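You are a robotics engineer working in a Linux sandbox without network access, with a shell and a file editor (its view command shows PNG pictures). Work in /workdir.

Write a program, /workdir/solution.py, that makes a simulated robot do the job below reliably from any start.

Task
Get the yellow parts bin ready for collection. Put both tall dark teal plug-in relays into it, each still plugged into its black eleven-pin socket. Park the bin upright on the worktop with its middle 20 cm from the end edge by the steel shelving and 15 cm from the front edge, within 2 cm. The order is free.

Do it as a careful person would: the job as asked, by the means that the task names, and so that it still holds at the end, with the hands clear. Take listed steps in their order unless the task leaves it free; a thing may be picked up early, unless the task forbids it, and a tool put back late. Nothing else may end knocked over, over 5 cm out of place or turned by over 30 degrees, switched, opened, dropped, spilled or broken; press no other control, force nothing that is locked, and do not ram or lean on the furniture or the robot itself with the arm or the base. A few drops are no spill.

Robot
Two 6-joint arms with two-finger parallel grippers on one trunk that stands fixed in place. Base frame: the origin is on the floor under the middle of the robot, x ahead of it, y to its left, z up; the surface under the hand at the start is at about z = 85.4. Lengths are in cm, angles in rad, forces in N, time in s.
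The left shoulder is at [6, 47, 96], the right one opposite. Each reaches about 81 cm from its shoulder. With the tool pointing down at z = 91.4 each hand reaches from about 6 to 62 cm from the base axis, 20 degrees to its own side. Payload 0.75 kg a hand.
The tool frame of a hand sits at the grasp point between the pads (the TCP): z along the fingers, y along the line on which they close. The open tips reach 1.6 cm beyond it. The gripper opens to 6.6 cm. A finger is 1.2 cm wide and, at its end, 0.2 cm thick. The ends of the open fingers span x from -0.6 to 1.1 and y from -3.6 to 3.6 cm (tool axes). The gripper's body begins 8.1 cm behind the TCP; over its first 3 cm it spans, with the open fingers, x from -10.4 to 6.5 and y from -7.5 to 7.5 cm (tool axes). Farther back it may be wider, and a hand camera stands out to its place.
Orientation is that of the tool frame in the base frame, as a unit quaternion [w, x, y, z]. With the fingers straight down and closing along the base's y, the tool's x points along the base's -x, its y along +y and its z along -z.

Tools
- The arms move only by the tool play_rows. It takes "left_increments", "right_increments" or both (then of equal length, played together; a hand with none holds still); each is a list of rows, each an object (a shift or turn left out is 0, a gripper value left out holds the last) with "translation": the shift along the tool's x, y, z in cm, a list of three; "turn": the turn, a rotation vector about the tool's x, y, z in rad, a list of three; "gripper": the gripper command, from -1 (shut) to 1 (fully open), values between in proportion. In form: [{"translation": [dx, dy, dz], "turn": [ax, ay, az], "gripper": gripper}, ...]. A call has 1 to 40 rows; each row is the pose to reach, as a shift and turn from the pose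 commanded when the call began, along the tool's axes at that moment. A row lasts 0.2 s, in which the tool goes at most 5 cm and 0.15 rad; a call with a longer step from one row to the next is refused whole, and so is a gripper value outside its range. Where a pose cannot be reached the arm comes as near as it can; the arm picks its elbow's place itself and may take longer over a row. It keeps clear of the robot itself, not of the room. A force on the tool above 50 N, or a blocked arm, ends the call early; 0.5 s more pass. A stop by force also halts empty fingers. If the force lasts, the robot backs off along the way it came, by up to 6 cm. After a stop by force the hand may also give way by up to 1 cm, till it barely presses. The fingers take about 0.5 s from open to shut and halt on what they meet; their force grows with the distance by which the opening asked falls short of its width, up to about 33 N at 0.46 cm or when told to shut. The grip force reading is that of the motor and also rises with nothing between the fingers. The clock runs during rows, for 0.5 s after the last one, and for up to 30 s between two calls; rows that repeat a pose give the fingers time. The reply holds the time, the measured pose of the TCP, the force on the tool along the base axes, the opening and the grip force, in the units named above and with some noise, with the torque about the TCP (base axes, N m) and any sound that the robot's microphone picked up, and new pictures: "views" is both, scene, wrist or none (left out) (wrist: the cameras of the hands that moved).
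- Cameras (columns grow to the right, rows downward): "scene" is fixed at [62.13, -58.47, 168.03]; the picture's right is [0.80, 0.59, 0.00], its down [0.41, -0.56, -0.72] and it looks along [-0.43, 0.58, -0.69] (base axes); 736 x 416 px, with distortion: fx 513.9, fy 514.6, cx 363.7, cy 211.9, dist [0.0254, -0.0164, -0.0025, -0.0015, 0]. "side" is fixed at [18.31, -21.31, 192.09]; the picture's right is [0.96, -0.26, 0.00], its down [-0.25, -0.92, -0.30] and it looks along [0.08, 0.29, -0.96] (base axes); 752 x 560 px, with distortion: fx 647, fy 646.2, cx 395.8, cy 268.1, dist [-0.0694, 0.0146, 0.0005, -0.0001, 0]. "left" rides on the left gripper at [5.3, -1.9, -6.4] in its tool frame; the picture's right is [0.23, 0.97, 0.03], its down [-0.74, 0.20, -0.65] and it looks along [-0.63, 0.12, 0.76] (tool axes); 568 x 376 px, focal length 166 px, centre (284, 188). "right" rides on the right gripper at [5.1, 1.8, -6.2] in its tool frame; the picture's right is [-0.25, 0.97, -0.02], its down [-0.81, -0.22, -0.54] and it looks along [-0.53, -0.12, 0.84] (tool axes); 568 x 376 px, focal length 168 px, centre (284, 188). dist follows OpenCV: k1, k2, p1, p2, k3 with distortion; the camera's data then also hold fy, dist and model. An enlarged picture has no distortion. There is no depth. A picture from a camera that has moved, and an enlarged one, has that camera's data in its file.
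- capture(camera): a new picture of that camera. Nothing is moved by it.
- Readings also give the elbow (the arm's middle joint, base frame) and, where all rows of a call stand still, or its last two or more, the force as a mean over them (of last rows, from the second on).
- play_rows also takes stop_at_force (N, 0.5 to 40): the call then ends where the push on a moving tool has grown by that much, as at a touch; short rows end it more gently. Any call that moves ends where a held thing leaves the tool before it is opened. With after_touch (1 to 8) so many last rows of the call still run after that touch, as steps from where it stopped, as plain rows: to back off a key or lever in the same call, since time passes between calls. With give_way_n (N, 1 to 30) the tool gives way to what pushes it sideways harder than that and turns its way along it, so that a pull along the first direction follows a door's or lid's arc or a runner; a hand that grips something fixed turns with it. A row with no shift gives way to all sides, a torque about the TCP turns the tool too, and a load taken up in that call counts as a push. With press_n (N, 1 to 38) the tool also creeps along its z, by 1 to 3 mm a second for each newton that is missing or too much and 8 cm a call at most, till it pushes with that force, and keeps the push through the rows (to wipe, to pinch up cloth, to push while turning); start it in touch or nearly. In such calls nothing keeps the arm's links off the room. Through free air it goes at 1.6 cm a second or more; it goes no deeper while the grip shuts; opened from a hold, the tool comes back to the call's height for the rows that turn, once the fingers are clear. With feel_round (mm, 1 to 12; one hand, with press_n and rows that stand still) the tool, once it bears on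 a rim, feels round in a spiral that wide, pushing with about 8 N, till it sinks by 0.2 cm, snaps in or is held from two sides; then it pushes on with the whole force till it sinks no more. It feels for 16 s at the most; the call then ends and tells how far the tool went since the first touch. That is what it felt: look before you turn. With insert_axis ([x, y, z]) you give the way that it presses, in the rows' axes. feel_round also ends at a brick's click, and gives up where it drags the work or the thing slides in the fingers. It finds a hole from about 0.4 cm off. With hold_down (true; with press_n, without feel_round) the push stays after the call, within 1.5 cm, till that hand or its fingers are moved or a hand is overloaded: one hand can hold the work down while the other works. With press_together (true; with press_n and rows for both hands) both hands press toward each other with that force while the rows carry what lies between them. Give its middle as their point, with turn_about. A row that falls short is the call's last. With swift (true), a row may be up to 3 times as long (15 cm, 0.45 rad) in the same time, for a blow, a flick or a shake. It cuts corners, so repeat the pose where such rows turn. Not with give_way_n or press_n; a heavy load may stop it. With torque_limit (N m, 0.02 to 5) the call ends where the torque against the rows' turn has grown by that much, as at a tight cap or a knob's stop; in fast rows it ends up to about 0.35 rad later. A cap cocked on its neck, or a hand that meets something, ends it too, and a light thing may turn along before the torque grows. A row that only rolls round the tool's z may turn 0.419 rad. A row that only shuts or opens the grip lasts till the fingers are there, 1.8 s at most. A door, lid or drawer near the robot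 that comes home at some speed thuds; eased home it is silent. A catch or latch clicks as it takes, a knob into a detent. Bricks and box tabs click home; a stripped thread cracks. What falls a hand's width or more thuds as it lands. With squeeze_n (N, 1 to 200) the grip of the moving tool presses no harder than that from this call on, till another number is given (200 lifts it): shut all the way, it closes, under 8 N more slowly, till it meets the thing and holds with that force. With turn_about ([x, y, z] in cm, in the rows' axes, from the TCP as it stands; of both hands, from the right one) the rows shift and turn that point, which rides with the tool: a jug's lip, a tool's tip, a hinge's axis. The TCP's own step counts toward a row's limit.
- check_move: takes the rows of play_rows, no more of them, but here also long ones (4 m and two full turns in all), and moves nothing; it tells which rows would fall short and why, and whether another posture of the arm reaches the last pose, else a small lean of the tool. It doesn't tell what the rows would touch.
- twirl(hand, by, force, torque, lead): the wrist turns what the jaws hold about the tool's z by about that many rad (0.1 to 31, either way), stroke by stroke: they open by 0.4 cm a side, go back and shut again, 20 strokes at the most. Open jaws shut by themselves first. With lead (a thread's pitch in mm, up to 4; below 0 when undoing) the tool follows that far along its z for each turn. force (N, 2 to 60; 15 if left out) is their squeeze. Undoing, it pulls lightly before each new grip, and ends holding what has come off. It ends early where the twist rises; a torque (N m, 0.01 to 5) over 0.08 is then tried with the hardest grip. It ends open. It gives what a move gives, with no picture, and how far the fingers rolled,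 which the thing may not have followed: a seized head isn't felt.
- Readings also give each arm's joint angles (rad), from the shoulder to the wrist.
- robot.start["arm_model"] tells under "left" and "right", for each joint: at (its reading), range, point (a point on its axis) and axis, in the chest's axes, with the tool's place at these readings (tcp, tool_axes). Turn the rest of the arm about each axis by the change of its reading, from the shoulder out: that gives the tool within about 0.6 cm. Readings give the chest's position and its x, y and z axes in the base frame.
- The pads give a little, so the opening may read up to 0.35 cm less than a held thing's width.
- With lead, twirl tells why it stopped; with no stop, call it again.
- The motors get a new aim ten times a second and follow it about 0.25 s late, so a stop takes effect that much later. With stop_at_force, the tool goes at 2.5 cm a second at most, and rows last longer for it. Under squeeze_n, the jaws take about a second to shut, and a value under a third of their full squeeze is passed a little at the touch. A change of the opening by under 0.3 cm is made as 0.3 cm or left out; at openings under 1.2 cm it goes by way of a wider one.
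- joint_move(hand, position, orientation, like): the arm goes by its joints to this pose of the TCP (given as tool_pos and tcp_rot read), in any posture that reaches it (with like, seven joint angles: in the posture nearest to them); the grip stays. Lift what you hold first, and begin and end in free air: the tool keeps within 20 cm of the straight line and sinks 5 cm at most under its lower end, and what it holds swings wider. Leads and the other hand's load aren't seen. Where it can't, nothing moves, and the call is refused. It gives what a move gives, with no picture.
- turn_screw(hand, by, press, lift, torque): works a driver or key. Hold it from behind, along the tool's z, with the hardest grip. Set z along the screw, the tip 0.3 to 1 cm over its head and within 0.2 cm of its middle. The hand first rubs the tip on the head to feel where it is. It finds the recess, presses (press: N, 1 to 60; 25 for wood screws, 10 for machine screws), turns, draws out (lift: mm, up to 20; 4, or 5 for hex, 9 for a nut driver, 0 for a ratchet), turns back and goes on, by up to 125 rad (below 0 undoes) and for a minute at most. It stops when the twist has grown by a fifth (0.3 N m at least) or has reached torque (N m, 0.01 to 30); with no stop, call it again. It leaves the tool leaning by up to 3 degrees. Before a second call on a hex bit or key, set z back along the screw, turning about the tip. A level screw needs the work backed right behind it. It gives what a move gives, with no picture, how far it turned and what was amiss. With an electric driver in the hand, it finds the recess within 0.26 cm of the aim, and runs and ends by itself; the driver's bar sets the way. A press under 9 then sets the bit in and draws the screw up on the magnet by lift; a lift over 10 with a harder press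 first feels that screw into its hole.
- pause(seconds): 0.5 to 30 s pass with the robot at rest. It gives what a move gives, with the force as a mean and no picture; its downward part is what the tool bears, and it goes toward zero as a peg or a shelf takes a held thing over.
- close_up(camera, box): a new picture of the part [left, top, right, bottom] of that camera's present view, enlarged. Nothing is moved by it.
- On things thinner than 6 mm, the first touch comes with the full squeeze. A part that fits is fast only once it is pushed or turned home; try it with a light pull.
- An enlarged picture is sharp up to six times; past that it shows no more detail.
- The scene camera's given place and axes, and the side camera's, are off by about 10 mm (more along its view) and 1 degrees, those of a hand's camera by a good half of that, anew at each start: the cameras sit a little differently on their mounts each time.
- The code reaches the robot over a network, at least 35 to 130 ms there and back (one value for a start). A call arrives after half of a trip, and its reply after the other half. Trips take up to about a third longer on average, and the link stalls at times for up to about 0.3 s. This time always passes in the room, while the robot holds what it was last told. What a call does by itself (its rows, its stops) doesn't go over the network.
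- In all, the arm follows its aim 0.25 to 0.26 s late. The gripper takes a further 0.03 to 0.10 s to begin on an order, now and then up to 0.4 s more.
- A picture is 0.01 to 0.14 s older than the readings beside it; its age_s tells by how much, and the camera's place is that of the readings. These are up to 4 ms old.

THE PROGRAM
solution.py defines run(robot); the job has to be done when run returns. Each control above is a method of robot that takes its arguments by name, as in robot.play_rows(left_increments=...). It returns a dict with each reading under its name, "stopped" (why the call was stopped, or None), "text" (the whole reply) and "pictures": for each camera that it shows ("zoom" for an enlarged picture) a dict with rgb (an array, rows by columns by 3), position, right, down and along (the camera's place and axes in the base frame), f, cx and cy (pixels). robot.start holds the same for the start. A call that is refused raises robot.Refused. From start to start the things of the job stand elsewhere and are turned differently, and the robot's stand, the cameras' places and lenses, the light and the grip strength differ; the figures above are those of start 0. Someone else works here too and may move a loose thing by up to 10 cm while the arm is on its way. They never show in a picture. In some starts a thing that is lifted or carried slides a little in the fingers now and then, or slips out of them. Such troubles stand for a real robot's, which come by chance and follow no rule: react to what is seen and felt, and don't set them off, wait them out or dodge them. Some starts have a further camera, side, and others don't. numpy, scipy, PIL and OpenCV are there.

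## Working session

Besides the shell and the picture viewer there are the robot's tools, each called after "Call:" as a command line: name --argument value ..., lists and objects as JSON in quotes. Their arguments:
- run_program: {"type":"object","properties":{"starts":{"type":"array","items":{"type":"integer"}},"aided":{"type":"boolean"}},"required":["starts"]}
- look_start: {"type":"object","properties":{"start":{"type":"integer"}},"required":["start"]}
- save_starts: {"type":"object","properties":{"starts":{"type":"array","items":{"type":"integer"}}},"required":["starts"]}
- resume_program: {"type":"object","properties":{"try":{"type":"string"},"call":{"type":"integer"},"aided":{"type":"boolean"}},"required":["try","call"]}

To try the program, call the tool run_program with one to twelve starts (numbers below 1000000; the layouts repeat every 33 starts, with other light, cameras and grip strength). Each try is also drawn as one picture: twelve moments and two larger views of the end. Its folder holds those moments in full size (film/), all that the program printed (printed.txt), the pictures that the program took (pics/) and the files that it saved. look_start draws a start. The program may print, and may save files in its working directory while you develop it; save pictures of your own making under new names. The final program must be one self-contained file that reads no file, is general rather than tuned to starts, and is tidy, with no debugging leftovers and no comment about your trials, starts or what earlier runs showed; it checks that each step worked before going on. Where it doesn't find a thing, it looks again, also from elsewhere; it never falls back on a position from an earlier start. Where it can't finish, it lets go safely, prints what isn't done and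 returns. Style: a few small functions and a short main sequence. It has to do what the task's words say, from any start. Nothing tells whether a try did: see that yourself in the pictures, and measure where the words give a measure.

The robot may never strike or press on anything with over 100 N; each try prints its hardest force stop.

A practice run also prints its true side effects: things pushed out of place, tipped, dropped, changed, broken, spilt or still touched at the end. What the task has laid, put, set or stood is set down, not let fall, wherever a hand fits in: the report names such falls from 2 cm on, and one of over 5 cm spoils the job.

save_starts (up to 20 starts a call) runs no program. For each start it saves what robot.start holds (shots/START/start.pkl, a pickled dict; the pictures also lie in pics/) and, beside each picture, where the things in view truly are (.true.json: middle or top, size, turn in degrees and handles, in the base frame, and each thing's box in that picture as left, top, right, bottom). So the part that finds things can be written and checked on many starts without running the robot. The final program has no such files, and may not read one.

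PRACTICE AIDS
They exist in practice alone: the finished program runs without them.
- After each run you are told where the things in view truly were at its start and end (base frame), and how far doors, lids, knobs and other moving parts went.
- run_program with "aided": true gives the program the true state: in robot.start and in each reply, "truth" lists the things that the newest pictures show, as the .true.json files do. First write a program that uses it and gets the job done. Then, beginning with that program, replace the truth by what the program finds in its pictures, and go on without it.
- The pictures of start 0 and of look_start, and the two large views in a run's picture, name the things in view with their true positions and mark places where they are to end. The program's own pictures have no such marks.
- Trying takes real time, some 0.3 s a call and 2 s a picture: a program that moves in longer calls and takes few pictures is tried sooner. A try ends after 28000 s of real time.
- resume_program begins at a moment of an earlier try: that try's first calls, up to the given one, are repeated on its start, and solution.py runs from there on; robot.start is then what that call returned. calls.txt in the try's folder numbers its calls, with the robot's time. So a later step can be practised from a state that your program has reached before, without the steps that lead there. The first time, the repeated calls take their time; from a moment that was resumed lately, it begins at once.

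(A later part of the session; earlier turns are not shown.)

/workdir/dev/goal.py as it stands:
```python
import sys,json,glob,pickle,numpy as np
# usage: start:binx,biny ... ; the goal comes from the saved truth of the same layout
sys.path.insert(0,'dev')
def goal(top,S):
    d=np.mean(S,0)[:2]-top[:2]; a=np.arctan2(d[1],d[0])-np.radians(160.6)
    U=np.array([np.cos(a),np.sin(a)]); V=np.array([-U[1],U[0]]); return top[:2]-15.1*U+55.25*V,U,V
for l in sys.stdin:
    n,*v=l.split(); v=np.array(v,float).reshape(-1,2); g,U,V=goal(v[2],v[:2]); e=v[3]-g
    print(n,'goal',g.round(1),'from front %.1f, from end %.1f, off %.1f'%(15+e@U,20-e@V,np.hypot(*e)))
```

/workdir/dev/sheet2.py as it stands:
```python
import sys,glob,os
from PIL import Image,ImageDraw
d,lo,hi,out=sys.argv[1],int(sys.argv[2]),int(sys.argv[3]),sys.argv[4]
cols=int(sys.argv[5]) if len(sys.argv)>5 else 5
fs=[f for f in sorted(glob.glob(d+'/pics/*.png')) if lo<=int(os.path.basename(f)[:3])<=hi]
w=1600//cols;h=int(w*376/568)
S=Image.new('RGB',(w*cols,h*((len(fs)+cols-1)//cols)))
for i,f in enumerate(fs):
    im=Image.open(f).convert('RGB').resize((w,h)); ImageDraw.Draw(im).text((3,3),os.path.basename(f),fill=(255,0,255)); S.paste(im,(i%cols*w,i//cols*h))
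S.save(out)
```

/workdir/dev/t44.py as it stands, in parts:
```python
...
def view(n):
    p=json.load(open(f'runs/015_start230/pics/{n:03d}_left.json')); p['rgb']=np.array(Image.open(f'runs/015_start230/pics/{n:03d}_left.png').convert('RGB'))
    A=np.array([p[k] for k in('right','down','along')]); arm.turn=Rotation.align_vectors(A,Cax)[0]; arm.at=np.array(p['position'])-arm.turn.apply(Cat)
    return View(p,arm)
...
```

Call:
run_program --starts '[13204,13206,13208,13210,13212,13214,13216,13219,13222,13225,13227,13230]'

```text
start 13204: the program ran to its end; ended at 297 s after 204 calls; force stops 0; side effects: none; picture: runs/023_start13204/film.png
truly, at the start (base frame, cm): eleven-pin relay socket middle [30.3, -20.4, 87.1], turned -89.0 degrees; parts bin middle [52.7, 0.1, 92.2], turned -89.0 degrees; eleven-pin relay socket middle [30.3, -24.5, 87.1], turned -89.0 degrees; sorting worktop top [52.9, -29.8, 85.9], turned -89.0 degrees; relay test button middle [30.3, -20.9, 94.2], slid to -0.0 (shut 0.0, open 0.2); relay test button middle [30.3, -25.0, 94.2], slid to -0.0 (shut 0.0, open 0.2); teal plug-in relay middle [30.3, -20.4, 90.5], turned -89.0 degrees; teal plug-in relay middle [30.3, -24.5, 90.5], turned -89.0 degrees; eight-pin relay socket middle [29.7, -15.4, 87.1], turned -85.0 degrees; relay armature middle [37.6, -18.1, 87.4], slid to -0.0 (shut 0.0, open 0.2); miniature relay middle [38.8, -14.2, 87.0], turned -89.0 degrees; eight-pin relay middle [40.2, -18.0, 87.6], turned -89.0 degrees; miniature relay middle [39.1, -11.0, 87.0], turned -95.0 degrees; relay armature middle [38.3, -21.7, 87.4], slid to -0.0 (shut 0.0, open 0.2); eleven-pin relay middle [40.9, -21.6, 87.6], turned -87.0 degrees; overload relay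 middle [30.3, -31.8, 89.2], turned -88.0 degrees
truly, at the end (base frame, cm): eleven-pin relay socket middle [41.3, 24.9, 87.5], turned 3.0 degrees; parts bin middle [36.0, 25.1, 92.2], turned -89.0 degrees; eleven-pin relay socket middle [31.9, 25.1, 87.5], turned 2.0 degrees; sorting worktop top [52.9, -29.8, 85.9], turned -89.0 degrees; 0.1-30 s delay dial middle [36.7, -41.3, 98.5], turned to 0.0 degrees (shut -135.0, open 135.0); timer release catch middle [34.6, -41.5, 95.0], turned to -0.0 degrees (shut 0.0, open 16.0); pneumatic timer middle [36.7, -41.3, 95.6], turned -84.0 degrees; overload relay middle [30.3, -31.8, 89.2], turned -88.0 degrees; 10-180 s delay dial middle [28.8, -41.9, 91.2], turned to -0.0 degrees (shut -135.0, open 135.0); pneumatic timer middle [28.8, -41.9, 88.4], turned -81.0 degrees; overload relay middle [37.5, -30.9, 89.2], turned -86.0 degrees; relay test button middle [32.4, 25.1, 94.6], slid to -0.0 (shut 0.0, open 0.2); timer release catch middle [26.7, -42.2, 87.8], turned to -0.0 degrees (shut 0.0, open 16.0); control relay middle [36.5, -41.3, 89.6], turned -84.0 degrees; teal plug-in relay middle [31.9, 25.1, 90.9], turned 3.0 degrees; relay armature middle [38.2, -25.5, 87.4], slid to -0.0 (shut 0.0, open 0.2)
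truly, parts that move: relay test button slides from 0 (shut) to 2 (open) mm: -0 at the start, -0 to -0 on the way, -0 at the end; relay armature slides from 0 (shut) to 2 (open) mm: -0 at the start, -0 to -0 on the way, -0 at the end; 0.1-30 s delay dial turns from -135 (shut) to 135 (open) degrees: 0 at the start, 0 to 0 on the way, 0 at the end; timer release catch turns from 0 (shut) to 16 (open) degrees: -0 at the start, -0 to -0 on the way, -0 at the end; 10-180 s delay dial turns from -135 (shut) to 135 (open) degrees: -0 at the start, -0 to -0 on the way, -0 at the end; overload stop button slides from 0 (shut) to 2 (open) mm: -0 at the start, -0 to -0 on the way, -0 at the end; overload reset button slides from 0 (shut) to 2 (open) mm: -0 at the start, -0 to -0 on the way, -0 at the end; right screw box flap turns from 0 (shut) to 112 (open) degrees: 112 at the start, 112 to 112 on the way, 112 at the end

start 13206: the program ran to its end; ended at 407 s after 236 calls; force stops 0; side effects: socket on the floor; plug relay on the floor; picture: runs/023_start13206/film.png
truly, at the start (base frame, cm): eleven-pin relay socket middle [33.4, -23.8, 85.3], turned -95.0 degrees; parts bin middle [42.2, 8.2, 90.3], turned -95.0 degrees; eleven-pin relay socket middle [32.9, -27.9, 85.3], turned -95.0 degrees; sorting worktop top [54.9, -35.6, 84.1], turned -95.0 degrees; relay test button middle [33.3, -24.3, 92.3], slid to -0.0 (shut 0.0, open 0.2); relay test button middle [32.9, -28.4, 92.3], slid to -0.0 (shut 0.0, open 0.2); teal plug-in relay middle [33.4, -23.8, 88.6], turned -95.0 degrees; eight-pin relay socket middle [33.3, -18.8, 85.3], turned -91.0 degrees; teal plug-in relay middle [32.9, -27.9, 88.6], turned -95.0 degrees; overload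 stop button middle [32.5, -33.6, 90.7], slid to -0.0 (shut 0.0, open 0.2); miniature relay middle [43.2, -15.3, 85.1], turned -101.0 degrees; miniature relay middle [42.5, -18.5, 85.1], turned -95.0 degrees; relay armature middle [40.9, -22.2, 85.6], slid to -0.0 (shut 0.0, open 0.2); eight-pin relay middle [43.5, -22.5, 85.8], turned -95.0 degrees; overload stop button middle [39.7, -33.4, 90.7], slid to -0.0 (shut 0.0, open 0.2); relay armature middle [41.2, -26.0, 85.6], slid to -0.0 (shut 0.0, open 0.2)
truly, at the end (base frame, cm): eleven-pin relay socket middle [45.6, 11.4, 0.9], turned 43.0 degrees; parts bin middle [44.2, 21.4, 90.3], turned -93.0 degrees; eleven-pin relay socket middle [52.4, 22.1, 87.7], turned 90.0 degrees; sorting worktop top [54.9, -35.6, 84.1], turned -95.0 degrees; 0.1-30 s delay dial middle [37.5, -45.2, 96.6], turned to 0.0 degrees (shut -135.0, open 135.0); pneumatic timer middle [37.5, -45.2, 93.7], turned -90.0 degrees; timer release catch middle [35.4, -45.2, 93.2], turned to -0.0 degrees (shut 0.0, open 16.0); contactor test plunger middle [50.2, -41.4, 92.3], slid to -0.0 (shut 0.0, open 0.4); contactor test plunger middle [49.5, -47.2, 92.3], slid to -0.0 (shut 0.0, open 0.4); overload reset button middle [39.7, -34.4, 90.7], slid to -0.0 (shut 0.0, open 0.2); overload stop button middle [39.7, -33.4, 90.7], slid to -0.0 (shut 0.0, open 0.2); overload reset button middle [46.9, -34.5, 90.7], slid to -0.0 (shut 0.0, open 0.2); overload stop button middle [46.9, -33.5, 90.7], slid to -0.0 (shut 0.0, open 0.2); control relay middle [37.4, -45.2, 87.7], turned -90.0 degrees; overload reset button middle [32.4, -34.6, 90.7], slid to -0.0 (shut 0.0, open 0.2); overload stop button middle [32.5, -33.6, 90.7], slid to -0.0 (shut 0.0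, open 0.2)
truly, parts that move: relay test button slides from 0 (shut) to 2 (open) mm: -0 at the start, -0 to -0 on the way, -0 at the end; overload stop button slides from 0 (shut) to 2 (open) mm: -0 at the start, -0 to -0 on the way, -0 at the end; relay armature slides from 0 (shut) to 2 (open) mm: -0 at the start, -0 to -0 on the way, -0 at the end; 0.1-30 s delay dial turns from -135 (shut) to 135 (open) degrees: 0 at the start, 0 to 0 on the way, 0 at the end; timer release catch turns from 0 (shut) to 16 (open) degrees: -0 at the start, -0 to -0 on the way, -0 at the end; 10-180 s delay dial turns from -135 (shut) to 135 (open) degrees: -0 at the start, -0 to -0 on the way, -0 at the end; right screw box flap turns from 0 (shut) to 112 (open) degrees: 112 at the start, 112 to 112 on the way, 112 at the end; overload reset button slides from 0 (shut) to 2 (open) mm: -0 at the start, -0 to -0 on the way, -0 at the end
Not done: putting in the second relay, leaving the loaded bin at its place (a relay was not found).

start 13208: the program ran to its end; ended at 281 s after 183 calls; force stops 0; side effects: none; picture: runs/023_start13208/film.png
truly, at the start (base frame, cm): eleven-pin relay socket middle [29.4, -28.6, 86.9], turned -92.0 degrees; parts bin middle [42.1, 0.5, 92.0], turned -92.0 degrees; eleven-pin relay socket middle [29.1, -32.7, 86.9], turned -92.0 degrees; relay test button middle [29.3, -29.1, 94.0], slid to -0.0 (shut 0.0, open 0.2); relay test button middle [29.1, -33.2, 94.0], slid to -0.0 (shut 0.0, open 0.2); teal plug-in relay middle [29.4, -28.6, 90.3], turned -92.0 degrees; teal plug-in relay middle [29.1, -32.7, 90.3], turned -92.0 degrees; eight-pin relay socket middle [29.0, -23.6, 86.9], turned -88.0 degrees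; relay armature middle [37.3, -19.7, 86.8], slid to -0.0 (shut 0.0, open 0.2); relay armature middle [36.8, -23.1, 86.8], slid to -0.0 (shut 0.0, open 0.2); miniature relay middle [38.8, -19.7, 86.8], turned -98.0 degrees; relay armature middle [36.8, -26.7, 87.2], slid to -0.0 (shut 0.0, open 0.2); miniature relay middle [38.3, -22.9, 86.8], turned -92.0 degrees; eight-pin relay middle [39.4, -26.8, 87.4], turned -92.0 degrees; relay armature middle [37.3, -30.4, 87.2], slid to -0.0 (shut 0.0, open 0.2); eleven-pin relay middle [39.9, -30.4, 87.4], turned -90.0 degrees
truly, at the end (base frame, cm): eleven-pin relay socket middle [43.7, 16.0, 87.3], turned 0.0 degrees; parts bin middle [38.4, 16.6, 92.0], turned -92.0 degrees; eleven-pin relay socket middle [34.6, 16.6, 87.3], turned 0.0 degrees; sorting worktop top [51.4, -39.4, 85.7], turned -92.0 degrees; relay test button middle [35.2, 16.6, 94.3], slid to -0.0 (shut 0.0, open 0.2); overload relay middle [28.7, -40.0, 89.0], turned -91.0 degrees; 0.1-30 s delay dial middle [34.5, -49.8, 98.3], turned to 0.0 degrees (shut -135.0, open 135.0); teal plug-in relay middle [34.7, 16.6, 90.6], turned 0.0 degrees; eight-pin relay socket middle [29.0, -23.6, 86.9], turned -88.0 degrees; timer release catch middle [32.5, -49.9, 94.8], turned to -0.0 degrees (shut 0.0, open 16.0); pneumatic timer middle [34.5, -49.8, 95.4], turned -87.0 degrees; overload relay middle [35.9, -39.5, 89.0], turned -89.0 degrees; 10-180 s delay dial middle [25.8, -49.2, 91.0], turned to -0.0 degrees (shut -135.0, open 135.0); relay armature middle [37.3, -30.4, 87.2], slid to -0.0 (shut 0.0, open 0.2); relay armature middle [37.0, -34.1, 87.2], slid to -0.0 (shut 0.0, open 0.2); relay armature middle [36.8, -26.7, 87.2], slid to -0.0 (shut 0.0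, open 0.2)
truly, parts that move: relay test button slides from 0 (shut) to 2 (open) mm: -0 at the start, -0 to -0 on the way, -0 at the end; relay armature slides from 0 (shut) to 2 (open) mm: -0 at the start, -0 to -0 on the way, -0 at the end; 0.1-30 s delay dial turns from -135 (shut) to 135 (open) degrees: 0 at the start, 0 to 0 on the way, 0 at the end; timer release catch turns from 0 (shut) to 16 (open) degrees: -0 at the start, -0 to -0 on the way, -0 at the end; 10-180 s delay dial turns from -135 (shut) to 135 (open) degrees: -0 at the start, -0 to -0 on the way, -0 at the end; overload stop button slides from 0 (shut) to 2 (open) mm: -0 at the start, -0 to -0 on the way, -0 at the end; overload reset button slides from 0 (shut) to 2 (open) mm: -0 at the start, -0 to -0 on the way, -0 at the end; right screw box flap turns from 0 (shut) to 112 (open) degrees: 112 at the start, 112 to 112 on the way, 112 at the end

start 13210: the program ran to its end; ended at 247 s after 161 calls; force stops 0; side effects: none; picture: runs/023_start13210/film.png
truly, at the start (base frame, cm): eleven-pin relay socket middle [31.8, -17.6, 85.7], turned -92.0 degrees; parts bin middle [40.9, 12.2, 90.7], turned -92.0 degrees; eleven-pin relay socket middle [31.6, -21.7, 85.7], turned -92.0 degrees; sorting worktop top [53.9, -28.3, 84.5], turned -92.0 degrees; 0.1-30 s delay dial middle [37.1, -38.8, 97.0], turned to 0.0 degrees (shut -135.0, open 135.0); pneumatic timer middle [37.1, -38.8, 94.2], turned -87.0 degrees; timer release catch middle [35.0, -38.9, 93.6], turned to -0.0 degrees (shut 0.0, open 16.0); front carton flap middle [41.0, -52.6, 92.6], turned to 128.0 degrees (shut 0.0, open 128.0); label flap middle [34.4, -56.5, 90.6], turned to -0.0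 degrees (shut 0.0, open 100.0); 10-180 s delay dial middle [27.3, -39.0, 89.8], turned to -0.0 degrees (shut -135.0, open 135.0); auxiliary contact block middle [28.2, -47.1, 86.4], turned -92.0 degrees; safety transformer middle [36.7, -49.0, 87.6], turned -93.0 degrees; auxiliary contact block middle [28.0, -52.4, 86.4], turned -93.0 degrees; pneumatic timer middle [27.3, -39.0, 87.0], turned -93.0 degrees; control relay middle [36.9, -38.8, 88.2], turned -87.0 degrees; bell transformer middle [35.8, -56.6, 87.5], turned -91.0 degrees
truly, at the end (base frame, cm): eleven-pin relay socket middle [45.8, 27.7, 86.1], turned 0.0 degrees; parts bin middle [40.5, 27.7, 90.7], turned -91.0 degrees; eleven-pin relay socket middle [36.7, 28.1, 86.1], turned 0.0 degrees; sorting worktop top [53.9, -28.3, 84.5], turned -92.0 degrees; 0.1-30 s delay dial middle [37.1, -38.8, 97.0], turned to 0.0 degrees (shut -135.0, open 135.0); timer release catch middle [35.0, -38.9, 93.6], turned to -0.0 degrees (shut 0.0, open 16.0); pneumatic timer middle [37.1, -38.8, 94.2], turned -87.0 degrees; 10-180 s delay dial middle [27.3, -39.0, 89.8], turned to -0.0 degrees (shut -135.0, open 135.0); overload relay middle [31.2, -29.0, 87.8], turned -91.0 degrees; pneumatic timer middle [27.3, -39.0, 87.0], turned -93.0 degrees; timer release catch middle [25.2, -38.9, 86.4], turned to -0.0 degrees (shut 0.0, open 16.0); relay test button middle [37.2, 28.0, 93.1], slid to -0.0 (shut 0.0, open 0.2); overload relay middle [38.5, -28.5, 87.8], turned -89.0 degrees; control relay middle [36.9, -38.8, 88.2], turned -87.0 degrees; teal plug-in relay middle [36.7, 28.0, 89.4], turned 1.0 degrees; auxiliary contact block middle [28.2, -47.1, 86.4], turned -92.0 degrees
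truly, parts that move: 0.1-30 s delay dial turns from -135 (shut) to 135 (open) degrees: 0 at the start, 0 to 0 on the way, 0 at the end; timer release catch turns from 0 (shut) to 16 (open) degrees: -0 at the start, -0 to -0 on the way, -0 at the end; front carton flap turns from 0 (shut) to 128 (open) degrees: 128 at the start, 128 to 128 on the way, 128 at the end; label flap turns from 0 (shut) to 100 (open) degrees: -0 at the start, -0 to -0 on the way, -0 at the end; 10-180 s delay dial turns from -135 (shut) to 135 (open) degrees: -0 at the start, -0 to -0 on the way, -0 at the end; relay test button slides from 0 (shut) to 2 (open) mm: -0 at the start, -0 to -0 on the way, -0 at the end; timer release catch turns from 0 (shut) to 16 (open) degrees: -0 at the start, -0 to -0 on the way, -0 at the end; timer release catch turns from 0 (shut) to 16 (open) degrees: -0 at the start, -0 to -0 on the way, -0 at the end

start 13212: the program ran to its end; ended at 351 s after 216 calls; force stops 0; side effects: none; picture: runs/023_start13212/film.png
truly, at the start (base frame, cm): eleven-pin relay socket middle [32.2, -23.1, 86.7], turned -87.0 degrees; parts bin middle [48.3, 0.1, 91.8], turned -87.0 degrees; eleven-pin relay socket middle [32.4, -27.3, 86.7], turned -87.0 degrees; sorting worktop top [55.1, -31.8, 85.5], turned -87.0 degrees; relay test button middle [32.4, -27.8, 93.8], slid to -0.0 (shut 0.0, open 0.2); teal plug-in relay middle [32.2, -23.1, 90.1], turned -87.0 degrees; teal plug-in relay middle [32.4, -27.3, 90.1], turned -87.0 degrees; eight-pin relay socket middle [31.4, -18.2, 86.7], turned -83.0 degrees; relay armature middle [39.4, -20.6, 87.1], slid to -0.0 (shut 0.0, open 0.2); eight-pin relay middle [42.1, -20.4, 87.3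], turned -87.0 degrees; relay armature middle [40.2, -24.2, 87.1], slid to -0.0 (shut 0.0, open 0.2); miniature relay middle [40.6, -16.7, 86.6], turned -87.0 degrees; overload relay middle [32.6, -34.6, 88.8], turned -86.0 degrees; eleven-pin relay middle [42.9, -24.0, 87.3], turned -85.0 degrees; 0.1-30 s delay dial middle [39.3, -43.8, 98.1], turned to 0.0 degrees (shut -135.0, open 135.0); miniature relay middle [40.8, -13.4, 86.6], turned -93.0 degrees
truly, at the end (base frame, cm): eleven-pin relay socket middle [41.9, 23.7, 87.1], turned 7.0 degrees; parts bin middle [36.8, 23.2, 91.8], turned -83.0 degrees; eleven-pin relay socket middle [32.7, 22.8, 87.1], turned 6.0 degrees; sorting worktop top [55.1, -31.8, 85.5], turned -87.0 degrees; overload stop button middle [32.7, -32.9, 92.2], slid to -0.0 (shut 0.0, open 0.2); 0.1-30 s delay dial middle [39.3, -43.8, 98.1], turned to 0.0 degrees (shut -135.0, open 135.0); overload relay middle [32.6, -34.6, 88.8], turned -86.0 degrees; timer release catch middle [37.2, -44.1, 94.7], turned to -0.0 degrees (shut 0.0, open 16.0); relay test button middle [33.2, 22.9, 94.2], slid to -0.0 (shut 0.0, open 0.2); pneumatic timer middle [39.3, -43.8, 95.2], turned -82.0 degrees; 10-180 s delay dial middle [31.5, -44.7, 90.8], turned to -0.0 degrees (shut -135.0, open 135.0); teal plug-in relay middle [32.7, 22.8, 90.5], turned 6.0 degrees; overload relay middle [39.8, -33.4, 88.8], turned -84.0 degrees; eight-pin relay socket middle [31.4, -18.2, 86.7], turned -83.0 degrees; pneumatic timer middle [31.5, -44.7, 88.0], turned -79.0 degrees; timer release catch middle [29.4, -45.1, 87.4], turned to -0.0 degrees (shut 0.0, open 16.0)
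truly, parts that move: relay test button slides from 0 (shut) to 2 (open) mm: -0 at the start, -0 to -0 on the way, -0 at the end; relay armature slides from 0 (shut) to 2 (open) mm: -0 at the start, -0 to -0 on the way, -0 at the end; 0.1-30 s delay dial turns from -135 (shut) to 135 (open) degrees: 0 at the start, 0 to 0 on the way, 0 at the end; timer release catch turns from 0 (shut) to 16 (open) degrees: -0 at the start, -0 to -0 on the way, -0 at the end; 10-180 s delay dial turns from -135 (shut) to 135 (open) degrees: -0 at the start, -0 to -0 on the way, -0 at the end; overload stop button slides from 0 (shut) to 2 (open) mm: -0 at the start, -0 to -0 on the way, -0 at the end; right screw box flap turns from 0 (shut) to 112 (open) degrees: 112 at the start, 112 to 112 on the way, 112 at the end; overload reset button slides from 0 (shut) to 2 (open) mm: -0 at the start, -0 to -0 on the way, -0 at the end

start 13214: the program ran to its end; ended at 246 s after 159 calls; force stops 0; side effects: none; picture: runs/023_start13214/film.png
truly, at the start (base frame, cm): eleven-pin relay socket middle [37.1, -19.0, 85.4], turned -85.0 degrees; parts bin middle [42.5, 9.7, 90.5], turned -85.0 degrees; eleven-pin relay socket middle [37.4, -23.2, 85.4], turned -85.0 degrees; sorting worktop top [60.3, -27.1, 84.2], turned -85.0 degrees; relay test button middle [37.2, -19.5, 92.5], slid to -0.0 (shut 0.0, open 0.2); relay test button middle [37.4, -23.7, 92.5], slid to -0.0 (shut 0.0, open 0.2); teal plug-in relay middle [37.1, -19.0, 88.8], turned -85.0 degrees; teal plug-in relay middle [37.4, -23.2, 88.8], turned -85.0 degrees; eight-pin relay socket middle [36.2, -14.1, 85.4], turned -82.0 degrees; relay armature middle [44.3, -16.3, 85.7], slid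 to -0.0 (shut 0.0, open 0.2); miniature relay middle [45.3, -12.3, 85.3], turned -85.0 degrees; miniature relay middle [45.4, -9.1, 85.3], turned -91.0 degrees; eight-pin relay middle [46.9, -16.1, 85.9], turned -85.0 degrees; overload relay middle [37.8, -30.5, 87.5], turned -84.0 degrees; relay armature middle [45.2, -19.9, 85.7], slid to -0.0 (shut 0.0, open 0.2); eleven-pin relay middle [47.8, -19.6, 85.9], turned -83.0 degrees
truly, at the end (base frame, cm): eleven-pin relay socket middle [45.0, 27.3, 85.8], turned 5.0 degrees; parts bin middle [40.0, 26.9, 90.5], turned -86.0 degrees; eleven-pin relay socket middle [36.1, 26.5, 85.8], turned 5.0 degrees; sorting worktop top [60.3, -27.1, 84.2], turned -85.0 degrees; relay test button middle [36.6, 26.5, 92.9], slid to -0.0 (shut 0.0, open 0.2); 0.1-30 s delay dial middle [44.8, -39.5, 96.8], turned to 0.0 degrees (shut -135.0, open 135.0); 10-180 s delay dial middle [37.0, -40.6, 89.5], turned to -0.0 degrees (shut -135.0, open 135.0); overload relay middle [37.8, -30.5, 87.5], turned -84.0 degrees; timer release catch middle [42.8, -39.9, 93.3], turned to -0.0 degrees (shut 0.0, open 16.0); teal plug-in relay middle [36.1, 26.5, 89.2], turned 5.0 degrees; pneumatic timer middle [44.8, -39.5, 93.9], turned -80.0 degrees; pneumatic timer middle [37.0, -40.6, 86.7], turned -78.0 degrees; timer release catch middle [35.0, -41.1, 86.1], turned to -0.0 degrees (shut 0.0, open 16.0); relay test button middle [45.4, 27.4, 92.9], slid to -0.0 (shut 0.0, open 0.2); teal plug-in relay middle [44.9, 27.3, 89.2], turned 5.0 degrees; overload relay middle [45.0, -29.1, 87.5], turned -82.0 degrees
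truly, parts that move: relay test button slides from 0 (shut) to 2 (open) mm: -0 at the start, -0 to -0 on the way, -0 at the end; relay armature slides from 0 (shut) to 2 (open) mm: -0 at the start, -0 to -0 on the way, -0 at the end; 0.1-30 s delay dial turns from -135 (shut) to 135 (open) degrees: 0 at the start, 0 to 0 on the way, 0 at the end; 10-180 s delay dial turns from -135 (shut) to 135 (open) degrees: -0 at the start, -0 to -0 on the way, -0 at the end; timer release catch turns from 0 (shut) to 16 (open) degrees: -0 at the start, -0 to -0 on the way, -0 at the end; overload stop button slides from 0 (shut) to 2 (open) mm: -0 at the start, -0 to -0 on the way, -0 at the end; overload reset button slides from 0 (shut) to 2 (open) mm: -0 at the start, -0 to -0 on the way, -0 at the end; timer release catch turns from 0 (shut) to 16 (open) degrees: -0 at the start, -0 to -0 on the way, -0 at the end

start 13216: the program ran to its end; ended at 337 s after 210 calls; force stops 0; side effects: none; picture: runs/023_start13216/film.png
truly, at the start (base frame, cm): eleven-pin relay socket middle [29.2, -23.0, 85.7], turned -93.0 degrees; parts bin middle [39.8, 6.2, 90.7], turned -92.0 degrees; eleven-pin relay socket middle [28.9, -27.2, 85.7], turned -93.0 degrees; sorting worktop top [51.2, -34.0, 84.5], turned -92.0 degrees; relay test button middle [29.2, -23.5, 92.7], slid to -0.0 (shut 0.0, open 0.2); relay test button middle [28.9, -27.7, 92.7], slid to -0.0 (shut 0.0, open 0.2); teal plug-in relay middle [29.2, -23.0, 89.0], turned -93.0 degrees; teal plug-in relay middle [28.9, -27.2, 89.0], turned -93.0 degrees; eight-pin relay socket middle [28.9, -18.0, 85.7], turned -89.0 degrees; relay armature middle [36.7, -21.2, 86.0], slid to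 -0.0 (shut 0.0, open 0.2); eight-pin relay middle [39.3, -21.3, 86.2], turned -93.0 degrees; miniature relay middle [38.2, -17.4, 85.5], turned -93.0 degrees; relay armature middle [37.1, -24.9, 86.0], slid to -0.0 (shut 0.0, open 0.2); miniature relay middle [38.7, -14.2, 85.5], turned -99.0 degrees; eleven-pin relay middle [39.7, -24.9, 86.2], turned -90.0 degrees; relay armature middle [36.8, -28.6, 86.0], slid to -0.0 (shut 0.0, open 0.2)
truly, at the end (base frame, cm): eleven-pin relay socket middle [43.3, 21.5, 86.1], turned -5.0 degrees; parts bin middle [38.3, 22.0, 90.7], turned -94.0 degrees; eleven-pin relay socket middle [37.5, 22.2, 86.8], turned -175.0 degrees; sorting worktop top [51.2, -34.0, 84.5], turned -92.0 degrees; 0.1-30 s delay dial middle [34.2, -44.3, 97.0], turned to 0.0 degrees (shut -135.0, open 135.0); timer release catch middle [32.2, -44.4, 93.6], turned to -0.0 degrees (shut 0.0, open 16.0); pneumatic timer middle [34.2, -44.3, 94.2], turned -88.0 degrees; overload relay middle [28.4, -34.5, 87.8], turned -92.0 degrees; 10-180 s delay dial middle [25.1, -42.2, 89.8], turned to -0.0 degrees (shut -135.0, open 135.0); overload relay middle [35.7, -34.0, 87.8], turned -90.0 degrees; pneumatic timer middle [25.1, -42.2, 86.9], turned -113.0 degrees; timer release catch middle [23.2, -41.3, 86.4], turned to -0.0 degrees (shut 0.0, open 16.0); relay armature middle [36.8, -28.6, 86.0], slid to -0.0 (shut 0.0, open 0.2); eight-pin relay socket middle [28.9, -18.0, 85.7], turned -89.0 degrees; relay armature middle [37.1, -24.9, 86.0], slid to -0.0 (shut 0.0, open 0.2); control relay middle [34.1, -44.3, 88.2], turned -88.0 degrees
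truly, parts that move: relay test button slides from 0 (shut) to 2 (open) mm: -0 at the start, -0 to -0 on the way, -0 at the end; relay armature slides from 0 (shut) to 2 (open) mm: -0 at the start, -0 to -0 on the way, -0 at the end; 0.1-30 s delay dial turns from -135 (shut) to 135 (open) degrees: 0 at the start, 0 to 0 on the way, 0 at the end; timer release catch turns from 0 (shut) to 16 (open) degrees: -0 at the start, -0 to -0 on the way, -0 at the end; 10-180 s delay dial turns from -135 (shut) to 135 (open) degrees: -0 at the start, -0 to -0 on the way, -0 at the end; timer release catch turns from 0 (shut) to 16 (open) degrees: -0 at the start, -0 to -0 on the way, -0 at the end; overload stop button slides from 0 (shut) to 2 (open) mm: -0 at the start, -0 to -0 on the way, -0 at the end; timer release catch turns from 0 (shut) to 16 (open) degrees: -0 at the start, -0 to -0 on the way, -0 at the end

start 13219: the program ran to its end; ended at 257 s after 171 calls; force stops 0; side effects: none; picture: runs/023_start13219/film.png
truly, at the start (base frame, cm): eleven-pin relay socket middle [38.7, -15.2, 86.4], turned -85.0 degrees; parts bin middle [41.1, 11.6, 91.5], turned -85.0 degrees; eleven-pin relay socket middle [39.0, -19.4, 86.4], turned -85.0 degrees; sorting worktop top [61.9, -23.1, 85.2], turned -85.0 degrees; 0.1-30 s delay dial middle [46.5, -35.6, 97.8], turned to 0.0 degrees (shut -135.0, open 135.0); timer release catch middle [44.5, -36.0, 94.3], turned to -0.0 degrees (shut 0.0, open 16.0); contact block plunger middle [38.9, -46.2, 88.9], slid to -0.0 (shut 0.0, open 0.3); 10-180 s delay dial middle [38.7, -36.8, 90.5], turned to -0.0 degrees (shut -135.0, open 135.0); pneumatic timer middle [46.5, -35.6, 94.9], turned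 -80.0 degrees; auxiliary contact block middle [38.8, -44.9, 87.1], turned -85.0 degrees; auxiliary contact block middle [39.2, -50.2, 87.1], turned -86.0 degrees; label flap middle [46.1, -53.5, 91.2], turned to -0.0 degrees (shut 0.0, open 100.0); contact block catch middle [36.8, -45.1, 86.0], turned to -0.0 degrees (shut 0.0, open 16.0); pneumatic timer middle [38.7, -36.8, 87.7], turned -77.0 degrees; timer release catch middle [36.7, -37.3, 87.1], turned to -0.0 degrees (shut 0.0, open 16.0); front carton flap middle [52.1, -48.9, 93.3], turned to 128.0 degrees (shut 0.0, open 128.0)
truly, at the end (base frame, cm): eleven-pin relay socket middle [46.8, 31.0, 86.8], turned 2.0 degrees; parts bin middle [41.1, 30.9, 91.5], turned -86.0 degrees; eleven-pin relay socket middle [37.6, 29.8, 86.8], turned 3.0 degrees; sorting worktop top [61.9, -23.1, 85.2], turned -85.0 degrees; overload reset button middle [39.7, -26.0, 91.8], slid to -0.0 (shut 0.0, open 0.2); overload stop button middle [39.6, -25.0, 91.8], slid to -0.0 (shut 0.0, open 0.2); 10-180 s delay dial middle [38.7, -36.8, 90.5], turned to -0.0 degrees (shut -135.0, open 135.0); 0.1-30 s delay dial middle [46.5, -35.6, 97.8], turned to 0.0 degrees (shut -135.0, open 135.0); timer release catch middle [44.5, -36.0, 94.3], turned to -0.0 degrees (shut 0.0, open 16.0); relay test button middle [38.1, 29.8, 93.9], slid to -0.0 (shut 0.0, open 0.2); overload relay middle [39.5, -26.6, 88.5], turned -84.0 degrees; pneumatic timer middle [46.5, -35.6, 94.9], turned -80.0 degrees; timer release catch middle [36.7, -37.3, 87.1], turned to -0.0 degrees (shut 0.0, open 16.0); pneumatic timer middle [38.7, -36.8, 87.7], turned -77.0 degrees; teal plug-in relay middle [37.6, 29.8, 90.2], turned 3.0 degrees; relay test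 button middle [47.3, 31.1, 93.8], slid to -0.0 (shut 0.0, open 0.2)
truly, parts that move: 0.1-30 s delay dial turns from -135 (shut) to 135 (open) degrees: 0 at the start, 0 to 0 on the way, 0 at the end; timer release catch turns from 0 (shut) to 16 (open) degrees: -0 at the start, -0 to -0 on the way, -0 at the end; contact block plunger slides from 0 (shut) to 3 (open) mm: -0 at the start, -0 to -0 on the way, -0 at the end; 10-180 s delay dial turns from -135 (shut) to 135 (open) degrees: -0 at the start, -0 to -0 on the way, -0 at the end; label flap turns from 0 (shut) to 100 (open) degrees: -0 at the start, -0 to -0 on the way, -0 at the end; contact block catch turns from 0 (shut) to 16 (open) degrees: -0 at the start, -0 to -0 on the way, -0 at the end; timer release catch turns from 0 (shut) to 16 (open) degrees: -0 at the start, -0 to -0 on the way, -0 at the end; front carton flap turns from 0 (shut) to 128 (open) degrees: 128 at the start, 128 to 128 on the way, 128 at the end

start 13222: the program ran to its end; ended at 263 s after 167 calls; force stops 0; side effects: none; picture: runs/023_start13222/film.png
truly, at the start (base frame, cm): eleven-pin relay socket middle [36.7, -21.9, 86.3], turned -94.0 degrees; parts bin middle [49.3, 0.0, 91.3], turned -94.0 degrees; eleven-pin relay socket middle [36.3, -26.0, 86.3], turned -94.0 degrees; sorting worktop top [58.4, -33.3, 85.1], turned -94.0 degrees; relay test button middle [36.7, -22.4, 93.3], slid to -0.0 (shut 0.0, open 0.2); relay test button middle [36.3, -26.5, 93.3], slid to -0.0 (shut 0.0, open 0.2); teal plug-in relay middle [36.7, -21.9, 89.6], turned -94.0 degrees; teal plug-in relay middle [36.3, -26.0, 89.6], turned -94.0 degrees; eight-pin relay socket middle [36.5, -16.9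, 86.3], turned -90.0 degrees; relay armature middle [44.2, -20.2, 86.6], slid to -0.0 (shut 0.0, open 0.2); miniature relay middle [46.4, -13.3, 86.1], turned -100.0 degrees; miniature relay middle [45.8, -16.5, 86.1], turned -94.0 degrees; eight-pin relay middle [46.8, -20.4, 86.8], turned -94.0 degrees; overload relay middle [35.7, -33.3, 88.4], turned -93.0 degrees; relay armature middle [44.6, -24.0, 86.6], slid to -0.0 (shut 0.0, open 0.2); eleven-pin relay middle [47.2, -24.0, 86.8], turned -92.0 degrees
truly, at the end (base frame, cm): eleven-pin relay socket middle [51.6, 22.6, 86.7], turned -5.0 degrees; parts bin middle [46.7, 22.9, 91.3], turned -95.0 degrees; eleven-pin relay socket middle [42.7, 23.3, 86.7], turned -5.0 degrees; sorting worktop top [58.4, -33.3, 85.1], turned -94.0 degrees; relay test button middle [43.2, 23.3, 93.7], slid to -0.0 (shut 0.0, open 0.2); 10-180 s delay dial middle [33.3, -40.9, 90.4], turned to -0.0 degrees (shut -135.0, open 135.0); 0.1-30 s delay dial middle [41.3, -43.3, 97.6], turned to 0.0 degrees (shut -135.0, open 135.0); overload relay middle [35.7, -33.3, 88.4], turned -93.0 degrees; timer release catch middle [39.2, -43.3, 94.2], turned to -0.0 degrees (shut 0.0, open 16.0); pneumatic timer middle [41.3, -43.3, 94.7], turned -89.0 degrees; teal plug-in relay middle [42.7, 23.3, 90.0], turned -5.0 degrees; pneumatic timer middle [33.3, -40.9, 87.5], turned -99.0 degrees; timer release catch middle [31.3, -40.6, 87.0], turned to -0.0 degrees (shut 0.0, open 16.0); relay test button middle [52.1, 22.6, 93.7], slid to -0.0 (shut 0.0, open 0.2); overload relay middle [43.0, -33.0, 88.4], turned -91.0 degrees; eight-pin relay socket middle [36.5, -16.9, 86.3], turned -90.0 degrees
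truly, parts that move: relay test button slides from 0 (shut) to 2 (open) mm: -0 at the start, -0 to -0 on the way, -0 at the end; relay armature slides from 0 (shut) to 2 (open) mm: -0 at the start, -0 to -0 on the way, -0 at the end; 10-180 s delay dial turns from -135 (shut) to 135 (open) degrees: -0 at the start, -0 to -0 on the way, -0 at the end; 0.1-30 s delay dial turns from -135 (shut) to 135 (open) degrees: 0 at the start, 0 to 0 on the way, 0 at the end; timer release catch turns from 0 (shut) to 16 (open) degrees: -0 at the start, -0 to -0 on the way, -0 at the end; timer release catch turns from 0 (shut) to 16 (open) degrees: -0 at the start, -0 to -0 on the way, -0 at the end; overload stop button slides from 0 (shut) to 2 (open) mm: -0 at the start, -0 to -0 on the way, -0 at the end; overload reset button slides from 0 (shut) to 2 (open) mm: -0 at the start, -0 to -0 on the way, -0 at the end

start 13225: the program ran to its end; ended at 255 s after 165 calls; force stops 0; side effects: none; picture: runs/023_start13225/film.png
truly, at the start (base frame, cm): eleven-pin relay socket middle [33.0, -19.3, 86.9], turned -95.0 degrees; parts bin middle [46.2, 7.5, 91.9], turned -94.0 degrees; eleven-pin relay socket middle [32.6, -23.4, 86.9], turned -95.0 degrees; sorting worktop top [54.6, -30.9, 85.7], turned -94.0 degrees; relay test button middle [33.0, -19.8, 93.9], slid to -0.0 (shut 0.0, open 0.2); relay test button middle [32.6, -23.9, 93.9], slid to -0.0 (shut 0.0, open 0.2); teal plug-in relay middle [33.0, -19.3, 90.3], turned -95.0 degrees; teal plug-in relay middle [32.6, -23.4, 90.3], turned -95.0 degrees; eight-pin relay socket middle [32.9, -14.3, 86.9], turned -91.0 degrees; relay armature middle [40.5, -17.7, 87.2], slid to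 -0.0 (shut 0.0, open 0.2); overload relay middle [31.9, -30.7, 89.0], turned -94.0 degrees; eight-pin relay middle [43.2, -17.9, 87.4], turned -94.0 degrees; miniature relay middle [42.2, -14.0, 86.7], turned -94.0 degrees; relay armature middle [40.8, -21.4, 87.2], slid to -0.0 (shut 0.0, open 0.2); miniature relay middle [42.8, -10.8, 86.7], turned -100.0 degrees; eleven-pin relay middle [43.5, -21.5, 87.4], turned -92.0 degrees
truly, at the end (base frame, cm): eleven-pin relay socket middle [48.7, 26.1, 87.3], turned 2.0 degrees; parts bin middle [43.6, 26.1, 91.9], turned -92.0 degrees; eleven-pin relay socket middle [39.6, 26.2, 87.3], turned 0.0 degrees; sorting worktop top [54.6, -30.9, 85.7], turned -94.0 degrees; 0.1-30 s delay dial middle [37.3, -40.7, 98.2], turned to 0.0 degrees (shut -135.0, open 135.0); timer release catch middle [35.2, -40.7, 94.8], turned to -0.0 degrees (shut 0.0, open 16.0); pneumatic timer middle [37.3, -40.7, 95.4], turned -89.0 degrees; 10-180 s delay dial middle [29.5, -39.0, 91.0], turned to -0.0 degrees (shut -135.0, open 135.0); overload relay middle [31.9, -30.7, 89.0], turned -94.0 degrees; pneumatic timer middle [29.5, -38.9, 88.2], turned -105.0 degrees; timer release catch middle [27.5, -38.4, 87.6], turned to -0.0 degrees (shut 0.0, open 16.0); relay test button middle [40.1, 26.1, 94.3], slid to -0.0 (shut 0.0, open 0.2); overload relay middle [39.2, -30.5, 89.0], turned -91.0 degrees; control relay middle [37.2, -40.7, 89.4], turned -89.0 degrees; teal plug-in relay middle [39.6, 26.2, 90.7], turned 0.0 degrees; contact block plunger middle [28.0, -49.9, 89.4], slid to -0.0 (shut 0.0, open 0.3)
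truly, parts that move: relay test button slides from 0 (shut) to 2 (open) mm: -0 at the start, -0 to -0 on the way, -0 at the end; relay armature slides from 0 (shut) to 2 (open) mm: -0 at the start, -0 to -0 on the way, -0 at the end; 0.1-30 s delay dial turns from -135 (shut) to 135 (open) degrees: 0 at the start, 0 to 0 on the way, 0 at the end; timer release catch turns from 0 (shut) to 16 (open) degrees: -0 at the start, -0 to -0 on the way, -0 at the end; 10-180 s delay dial turns from -135 (shut) to 135 (open) degrees: -0 at the start, -0 to -0 on the way, -0 at the end; timer release catch turns from 0 (shut) to 16 (open) degrees: -0 at the start, -0 to -0 on the way, -0 at the end; overload stop button slides from 0 (shut) to 2 (open) mm: -0 at the start, -0 to -0 on the way, -0 at the end; overload reset button slides from 0 (shut) to 2 (open) mm: -0 at the start, -0 to -0 on the way, -0 at the end

start 13227: the program ran to its end; ended at 327 s after 216 calls; force stops 0; side effects: none; picture: runs/023_start13227/film.png
truly, at the start (base frame, cm): eleven-pin relay socket middle [36.1, -24.1, 87.1], turned -96.0 degrees; parts bin middle [48.2, 6.8, 92.2], turned -96.0 degrees; eleven-pin relay socket middle [35.6, -28.2, 87.1], turned -96.0 degrees; sorting worktop top [57.4, -36.3, 85.9], turned -96.0 degrees; relay test button middle [36.0, -24.6, 94.2], slid to -0.0 (shut 0.0, open 0.2); relay test button middle [35.5, -28.7, 94.2], slid to -0.0 (shut 0.0, open 0.2); teal plug-in relay middle [36.1, -24.1, 90.5], turned -96.0 degrees; eight-pin relay socket middle [36.1, -19.1, 87.1], turned -92.0 degrees; teal plug-in relay middle [35.6, -28.2, 90.5], turned -96.0 degrees; miniature relay middle [46.0, -15.9, 87.0], turned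 -102.0 degrees; relay armature middle [43.6, -22.7, 87.4], slid to -0.0 (shut 0.0, open 0.2); miniature relay middle [45.3, -19.1, 87.0], turned -96.0 degrees; eight-pin relay middle [46.2, -23.0, 87.6], turned -96.0 degrees; relay armature middle [43.8, -26.5, 87.4], slid to -0.0 (shut 0.0, open 0.2); overload relay middle [34.7, -35.5, 89.2], turned -95.0 degrees; eleven-pin relay middle [46.5, -26.6, 87.6], turned -94.0 degrees
truly, at the end (base frame, cm): eleven-pin relay socket middle [53.1, 19.8, 87.5], turned -5.0 degrees; parts bin middle [47.9, 20.7, 92.2], turned -96.0 degrees; eleven-pin relay socket middle [43.9, 21.0, 87.5], turned -7.0 degrees; sorting worktop top [57.4, -36.3, 85.9], turned -96.0 degrees; relay test button middle [44.4, 20.9, 94.5], slid to -0.0 (shut 0.0, open 0.2); overload relay middle [34.7, -35.5, 89.2], turned -95.0 degrees; 10-180 s delay dial middle [31.3, -43.7, 91.2], turned to -0.0 degrees (shut -135.0, open 135.0); 0.1-30 s delay dial middle [39.9, -45.7, 98.5], turned to 0.0 degrees (shut -135.0, open 135.0); timer release catch middle [37.8, -45.6, 95.0], turned to -0.0 degrees (shut 0.0, open 16.0); pneumatic timer middle [39.9, -45.7, 95.6], turned -91.0 degrees; teal plug-in relay middle [43.9, 21.0, 90.9], turned -6.0 degrees; pneumatic timer middle [31.3, -43.7, 88.4], turned -98.0 degrees; timer release catch middle [29.2, -43.4, 87.8], turned to -0.0 degrees (shut 0.0, open 16.0); overload relay middle [42.0, -35.5, 89.2], turned -93.0 degrees; eight-pin relay socket middle [36.1, -19.1, 87.1], turned -92.0 degrees; relay test button middle [53.6, 19.9, 94.5], slid to -0.0 (shut 0.0, open 0.2)
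truly, parts that move: relay test button slides from 0 (shut) to 2 (open) mm: -0 at the start, -0 to -0 on the way, -0 at the end; relay armature slides from 0 (shut) to 2 (open) mm: -0 at the start, -0 to -0 on the way, -0 at the end; 10-180 s delay dial turns from -135 (shut) to 135 (open) degrees: -0 at the start, -0 to -0 on the way, -0 at the end; 0.1-30 s delay dial turns from -135 (shut) to 135 (open) degrees: 0 at the start, 0 to 0 on the way, 0 at the end; timer release catch turns from 0 (shut) to 16 (open) degrees: -0 at the start, -0 to -0 on the way, -0 at the end; timer release catch turns from 0 (shut) to 16 (open) degrees: -0 at the start, -0 to -0 on the way, -0 at the end; overload stop button slides from 0 (shut) to 2 (open) mm: -0 at the start, -0 to -0 on the way, -0 at the end; right screw box flap turns from 0 (shut) to 112 (open) degrees: 112 at the start, 112 to 112 on the way, 112 at the end

start 13230: the program ran to its end; ended at 290 s after 188 calls; force stops 0; side effects: none; picture: runs/023_start13230/film.png
truly, at the start (base frame, cm): eleven-pin relay socket middle [28.6, -22.5, 86.4], turned -93.0 degrees; parts bin middle [41.3, 6.5, 91.5], turned -92.0 degrees; eleven-pin relay socket middle [28.3, -26.6, 86.4], turned -93.0 degrees; sorting worktop top [50.5, -33.4, 85.2], turned -92.0 degrees; relay test button middle [28.5, -23.0, 93.5], slid to -0.0 (shut 0.0, open 0.2); relay test button middle [28.3, -27.1, 93.5], slid to -0.0 (shut 0.0, open 0.2); teal plug-in relay middle [28.6, -22.5, 89.8], turned -93.0 degrees; teal plug-in relay middle [28.3, -26.6, 89.8], turned -93.0 degrees; eight-pin relay socket middle [28.3, -17.5, 86.4], turned -89.0 degrees; overload stop button middle [28.1, -32.3,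 91.8], slid to -0.0 (shut 0.0, open 0.2); relay armature middle [36.0, -20.6, 86.7], slid to -0.0 (shut 0.0, open 0.2); miniature relay middle [38.0, -13.7, 86.3], turned -99.0 degrees; miniature relay middle [37.5, -16.9, 86.3], turned -93.0 degrees; eight-pin relay middle [38.7, -20.8, 86.9], turned -93.0 degrees; relay armature middle [36.5, -24.3, 86.7], slid to -0.0 (shut 0.0, open 0.2); eleven-pin relay middle [39.1, -24.4, 86.9], turned -90.0 degrees
truly, at the end (base frame, cm): eleven-pin relay socket middle [42.4, 23.1, 86.8], turned -2.0 degrees; parts bin middle [37.6, 23.3, 91.5], turned -92.0 degrees; eleven-pin relay socket middle [30.4, 24.0, 87.5], turned 176.0 degrees; sorting worktop top [50.5, -33.4, 85.2], turned -92.0 degrees; overload stop button middle [28.1, -32.3, 91.8], slid to -0.0 (shut 0.0, open 0.2); overload reset button middle [28.1, -33.3, 91.8], slid to -0.0 (shut 0.0, open 0.2); 0.1-30 s delay dial middle [33.6, -43.8, 97.8], turned to 0.0 degrees (shut -135.0, open 135.0); timer release catch middle [31.5, -43.8, 94.3], turned to -0.0 degrees (shut 0.0, open 16.0); pneumatic timer middle [33.6, -43.8, 94.9], turned -88.0 degrees; overload relay middle [27.8, -33.9, 88.5], turned -92.0 degrees; 10-180 s delay dial middle [24.3, -44.1, 90.5], turned to -0.0 degrees (shut -135.0, open 135.0); overload relay middle [35.1, -33.5, 88.5], turned -90.0 degrees; pneumatic timer middle [24.3, -44.1, 87.7], turned -102.0 degrees; relay armature middle [36.1, -28.1, 86.7], slid to -0.0 (shut 0.0, open 0.2); timer release catch middle [22.3, -43.7, 87.1], turned to -0.0 degrees (shut 0.0, open 16.0); control relay middle [33.4, -43.8, 88.9], turned -88.0 degrees
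truly, parts that move: relay test button slides from 0 (shut) to 2 (open) mm: -0 at the start, -0 to -0 on the way, -0 at the end; overload stop button slides from 0 (shut) to 2 (open) mm: -0 at the start, -0 to -0 on the way, -0 at the end; relay armature slides from 0 (shut) to 2 (open) mm: -0 at the start, -0 to -0 on the way, -0 at the end; 0.1-30 s delay dial turns from -135 (shut) to 135 (open) degrees: 0 at the start, 0 to 0 on the way, 0 at the end; timer release catch turns from 0 (shut) to 16 (open) degrees: -0 at the start, -0 to -0 on the way, -0 at the end; 10-180 s delay dial turns from -135 (shut) to 135 (open) degrees: -0 at the start, -0 to -0 on the way, -0 at the end; timer release catch turns from 0 (shut) to 16 (open) degrees: -0 at the start, -0 to -0 on the way, -0 at the end; timer release catch turns from 0 (shut) to 16 (open) degrees: -0 at the start, -0 to -0 on the way, -0 at the end
```

```bash
cd /workdir && python3 dev/goal.py <<'E'
13204 30.3 -20.4 30.3 -24.5 52.9 -29.8 36 25.1
13206 33.4 -23.8 32.9 -27.9 54.9 -35.6 44.2 21.4
13208 29.4 -28.6 29.1 -32.7 51.4 -39.4 38.4 16.6
13210 31.8 -17.6 31.6 -21.7 53.9 -28.3 40.5 27.7
13212 32.2 -23.1 32.4 -27.3 55.1 -31.8 36.8 23.2
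13214 37.1 -19 37.4 -23.2 60.3 -27.1 40 26.9
13216 29.2 -23 28.9 -27.2 51.2 -34 38.3 22
13219 38.7 -15.2 39 -19.4 61.9 -23.1 41.1 30.9
13222 36.7 -21.9 36.3 -26 58.4 -33.3 46.7 22.9
13225 33 -19.3 32.6 -23.4 54.6 -30.9 43.6 26.1
13227 36.1 -24.1 35.6 -28.2 57.4 -36.3 47.9 20.7
13230 28.6 -22.5 28.3 -26.6 50.5 -33.4 37.6 23.3
E
for d in runs/023_*; do echo -n "${d#*start}: "; ls $d/pics | grep png | grep -v '^000' | sed 's/_left.png/L/;s/_right.png/R/;s/_zoom.png/z/' | tr '\n' ' ' | sed 's/^[^z]* \([0-9]*z\)/\1/'; echo; done; python3 dev/sheet2.py runs/023_start13206 75 225 /tmp/a.png 6
```

```text
13204 goal [36.5 25.1] from front 14.5, from end 20.0, off 0.5
13206 goal [44.4 20.7] from front 14.7, from end 19.3, off 0.7
13208 goal [38.4 16.4] from front 15.0, from end 19.8, off 0.2
13210 goal [40.6 27.4] from front 14.9, from end 19.7, off 0.3
13212 goal [36.9 22.5] from front 15.0, from end 19.3, off 0.7
13214 goal [40.6 26.7] from front 14.4, from end 19.7, off 0.7
13216 goal [38.5 21.9] from front 14.8, from end 19.9, off 0.3
13219 goal [41.8 30.5] from front 14.4, from end 19.6, off 0.8
13222 goal [46.9 22.8] from front 14.8, from end 19.9, off 0.2
13225 goal [43.6 25.3] from front 14.9, from end 19.2, off 0.8
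13227 goal [48.  20.2] from front 14.9, from end 19.5, off 0.5
13230 goal [37.8 22.4] from front 14.8, from end 19.2, off 0.9
13204: 099z 102z 104z 113R 129L 131z 134z 143L 145L 167L 170z 172z 175z 183R 196L 198z 200z 208L 210L 231L 233L 235L 238L 
13206: 050z 053z 055z 070z 072z 075z 077z 087R 105L 107z 110z 121L 125z 129z 132z 136z 140z 142z 144z 153R 160z 162z 166z 168z 177R 192L 195z 197z 205L 207L 227L 230z 232z 236z 239z 241z 243z 247z 250z 252z 254z 258z 261z 263z 265z 269z 272z 
13208: 077z 080z 082z 092R 107L 110z 112z 120L 123L 144L 148z 150z 152z 160R 174L 177z 179z 186L 189L 208L 210L 213L 215L 
13210: 051z 053z 056z 064R 080L 083z 085z 094L 096L 118L 121z 124z 126z 135R 150L 153z 155z 161L 164L 185L 187L 189L 191L 
13212: 060z 063z 065z 075R 093L 095z 098z 106L 109L 130L 133z 136z 138z 140z 154z 156z 158z 161z 163z 172R 187L 189z 191z 202L 206z 209z 211L 214z 216z 224L 227L 247L 249L 251L 253L 
13214: 049z 052z 054z 064R 080L 083z 085z 093L 096L 118L 122z 125z 127z 135R 148L 150z 152z 160L 163L 183L 185L 187L 189L 
13216: 051z 054z 056z 066R 079z 081z 084z 086z 094R 108L 111z 113z 122L 125L 146L 150z 152z 154z 162R 177L 180z 182z 192L 195z 199z 201L 204z 207z 209z 217L 220L 239L 241L 243L 245L 
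13219: 049z 052z 054z 063R 079L 081z 084z 086z 094L 097L 119L 123z 126z 128z 138R 153L 156z 158z 161z 171L 174L 196L 198L 200L 202L 
13222: 055z 057z 060z 069R 088L 090z 093z 101L 104L 125L 128z 131z 133z 143R 158L 161z 163z 171L 173L 193L 195L 197L 199L 
13225: 053z 056z 058z 068R 085L 088z 090z 100L 102L 124L 127z 130z 132z 140R 155L 157z 159z 167L 170L 189L 192L 194L 196L 
13227: 070z 073z 075z 090z 092z 095z 097z 112z 114z 117z 119z 128R 144L 146z 149z 158L 160L 180L 184z 186z 188z 196R 211L 213z 215z 223L 225L 246L 248L 250L 252L 
13230: 051z 054z 056z 066R 084L 087z 089z 099L 101L 123L 126z 129z 131z 140R 155L 158z 160z 170L 174z 177z 180L 183z 185z 194L 197L 216L 218L 220L 223L 
```

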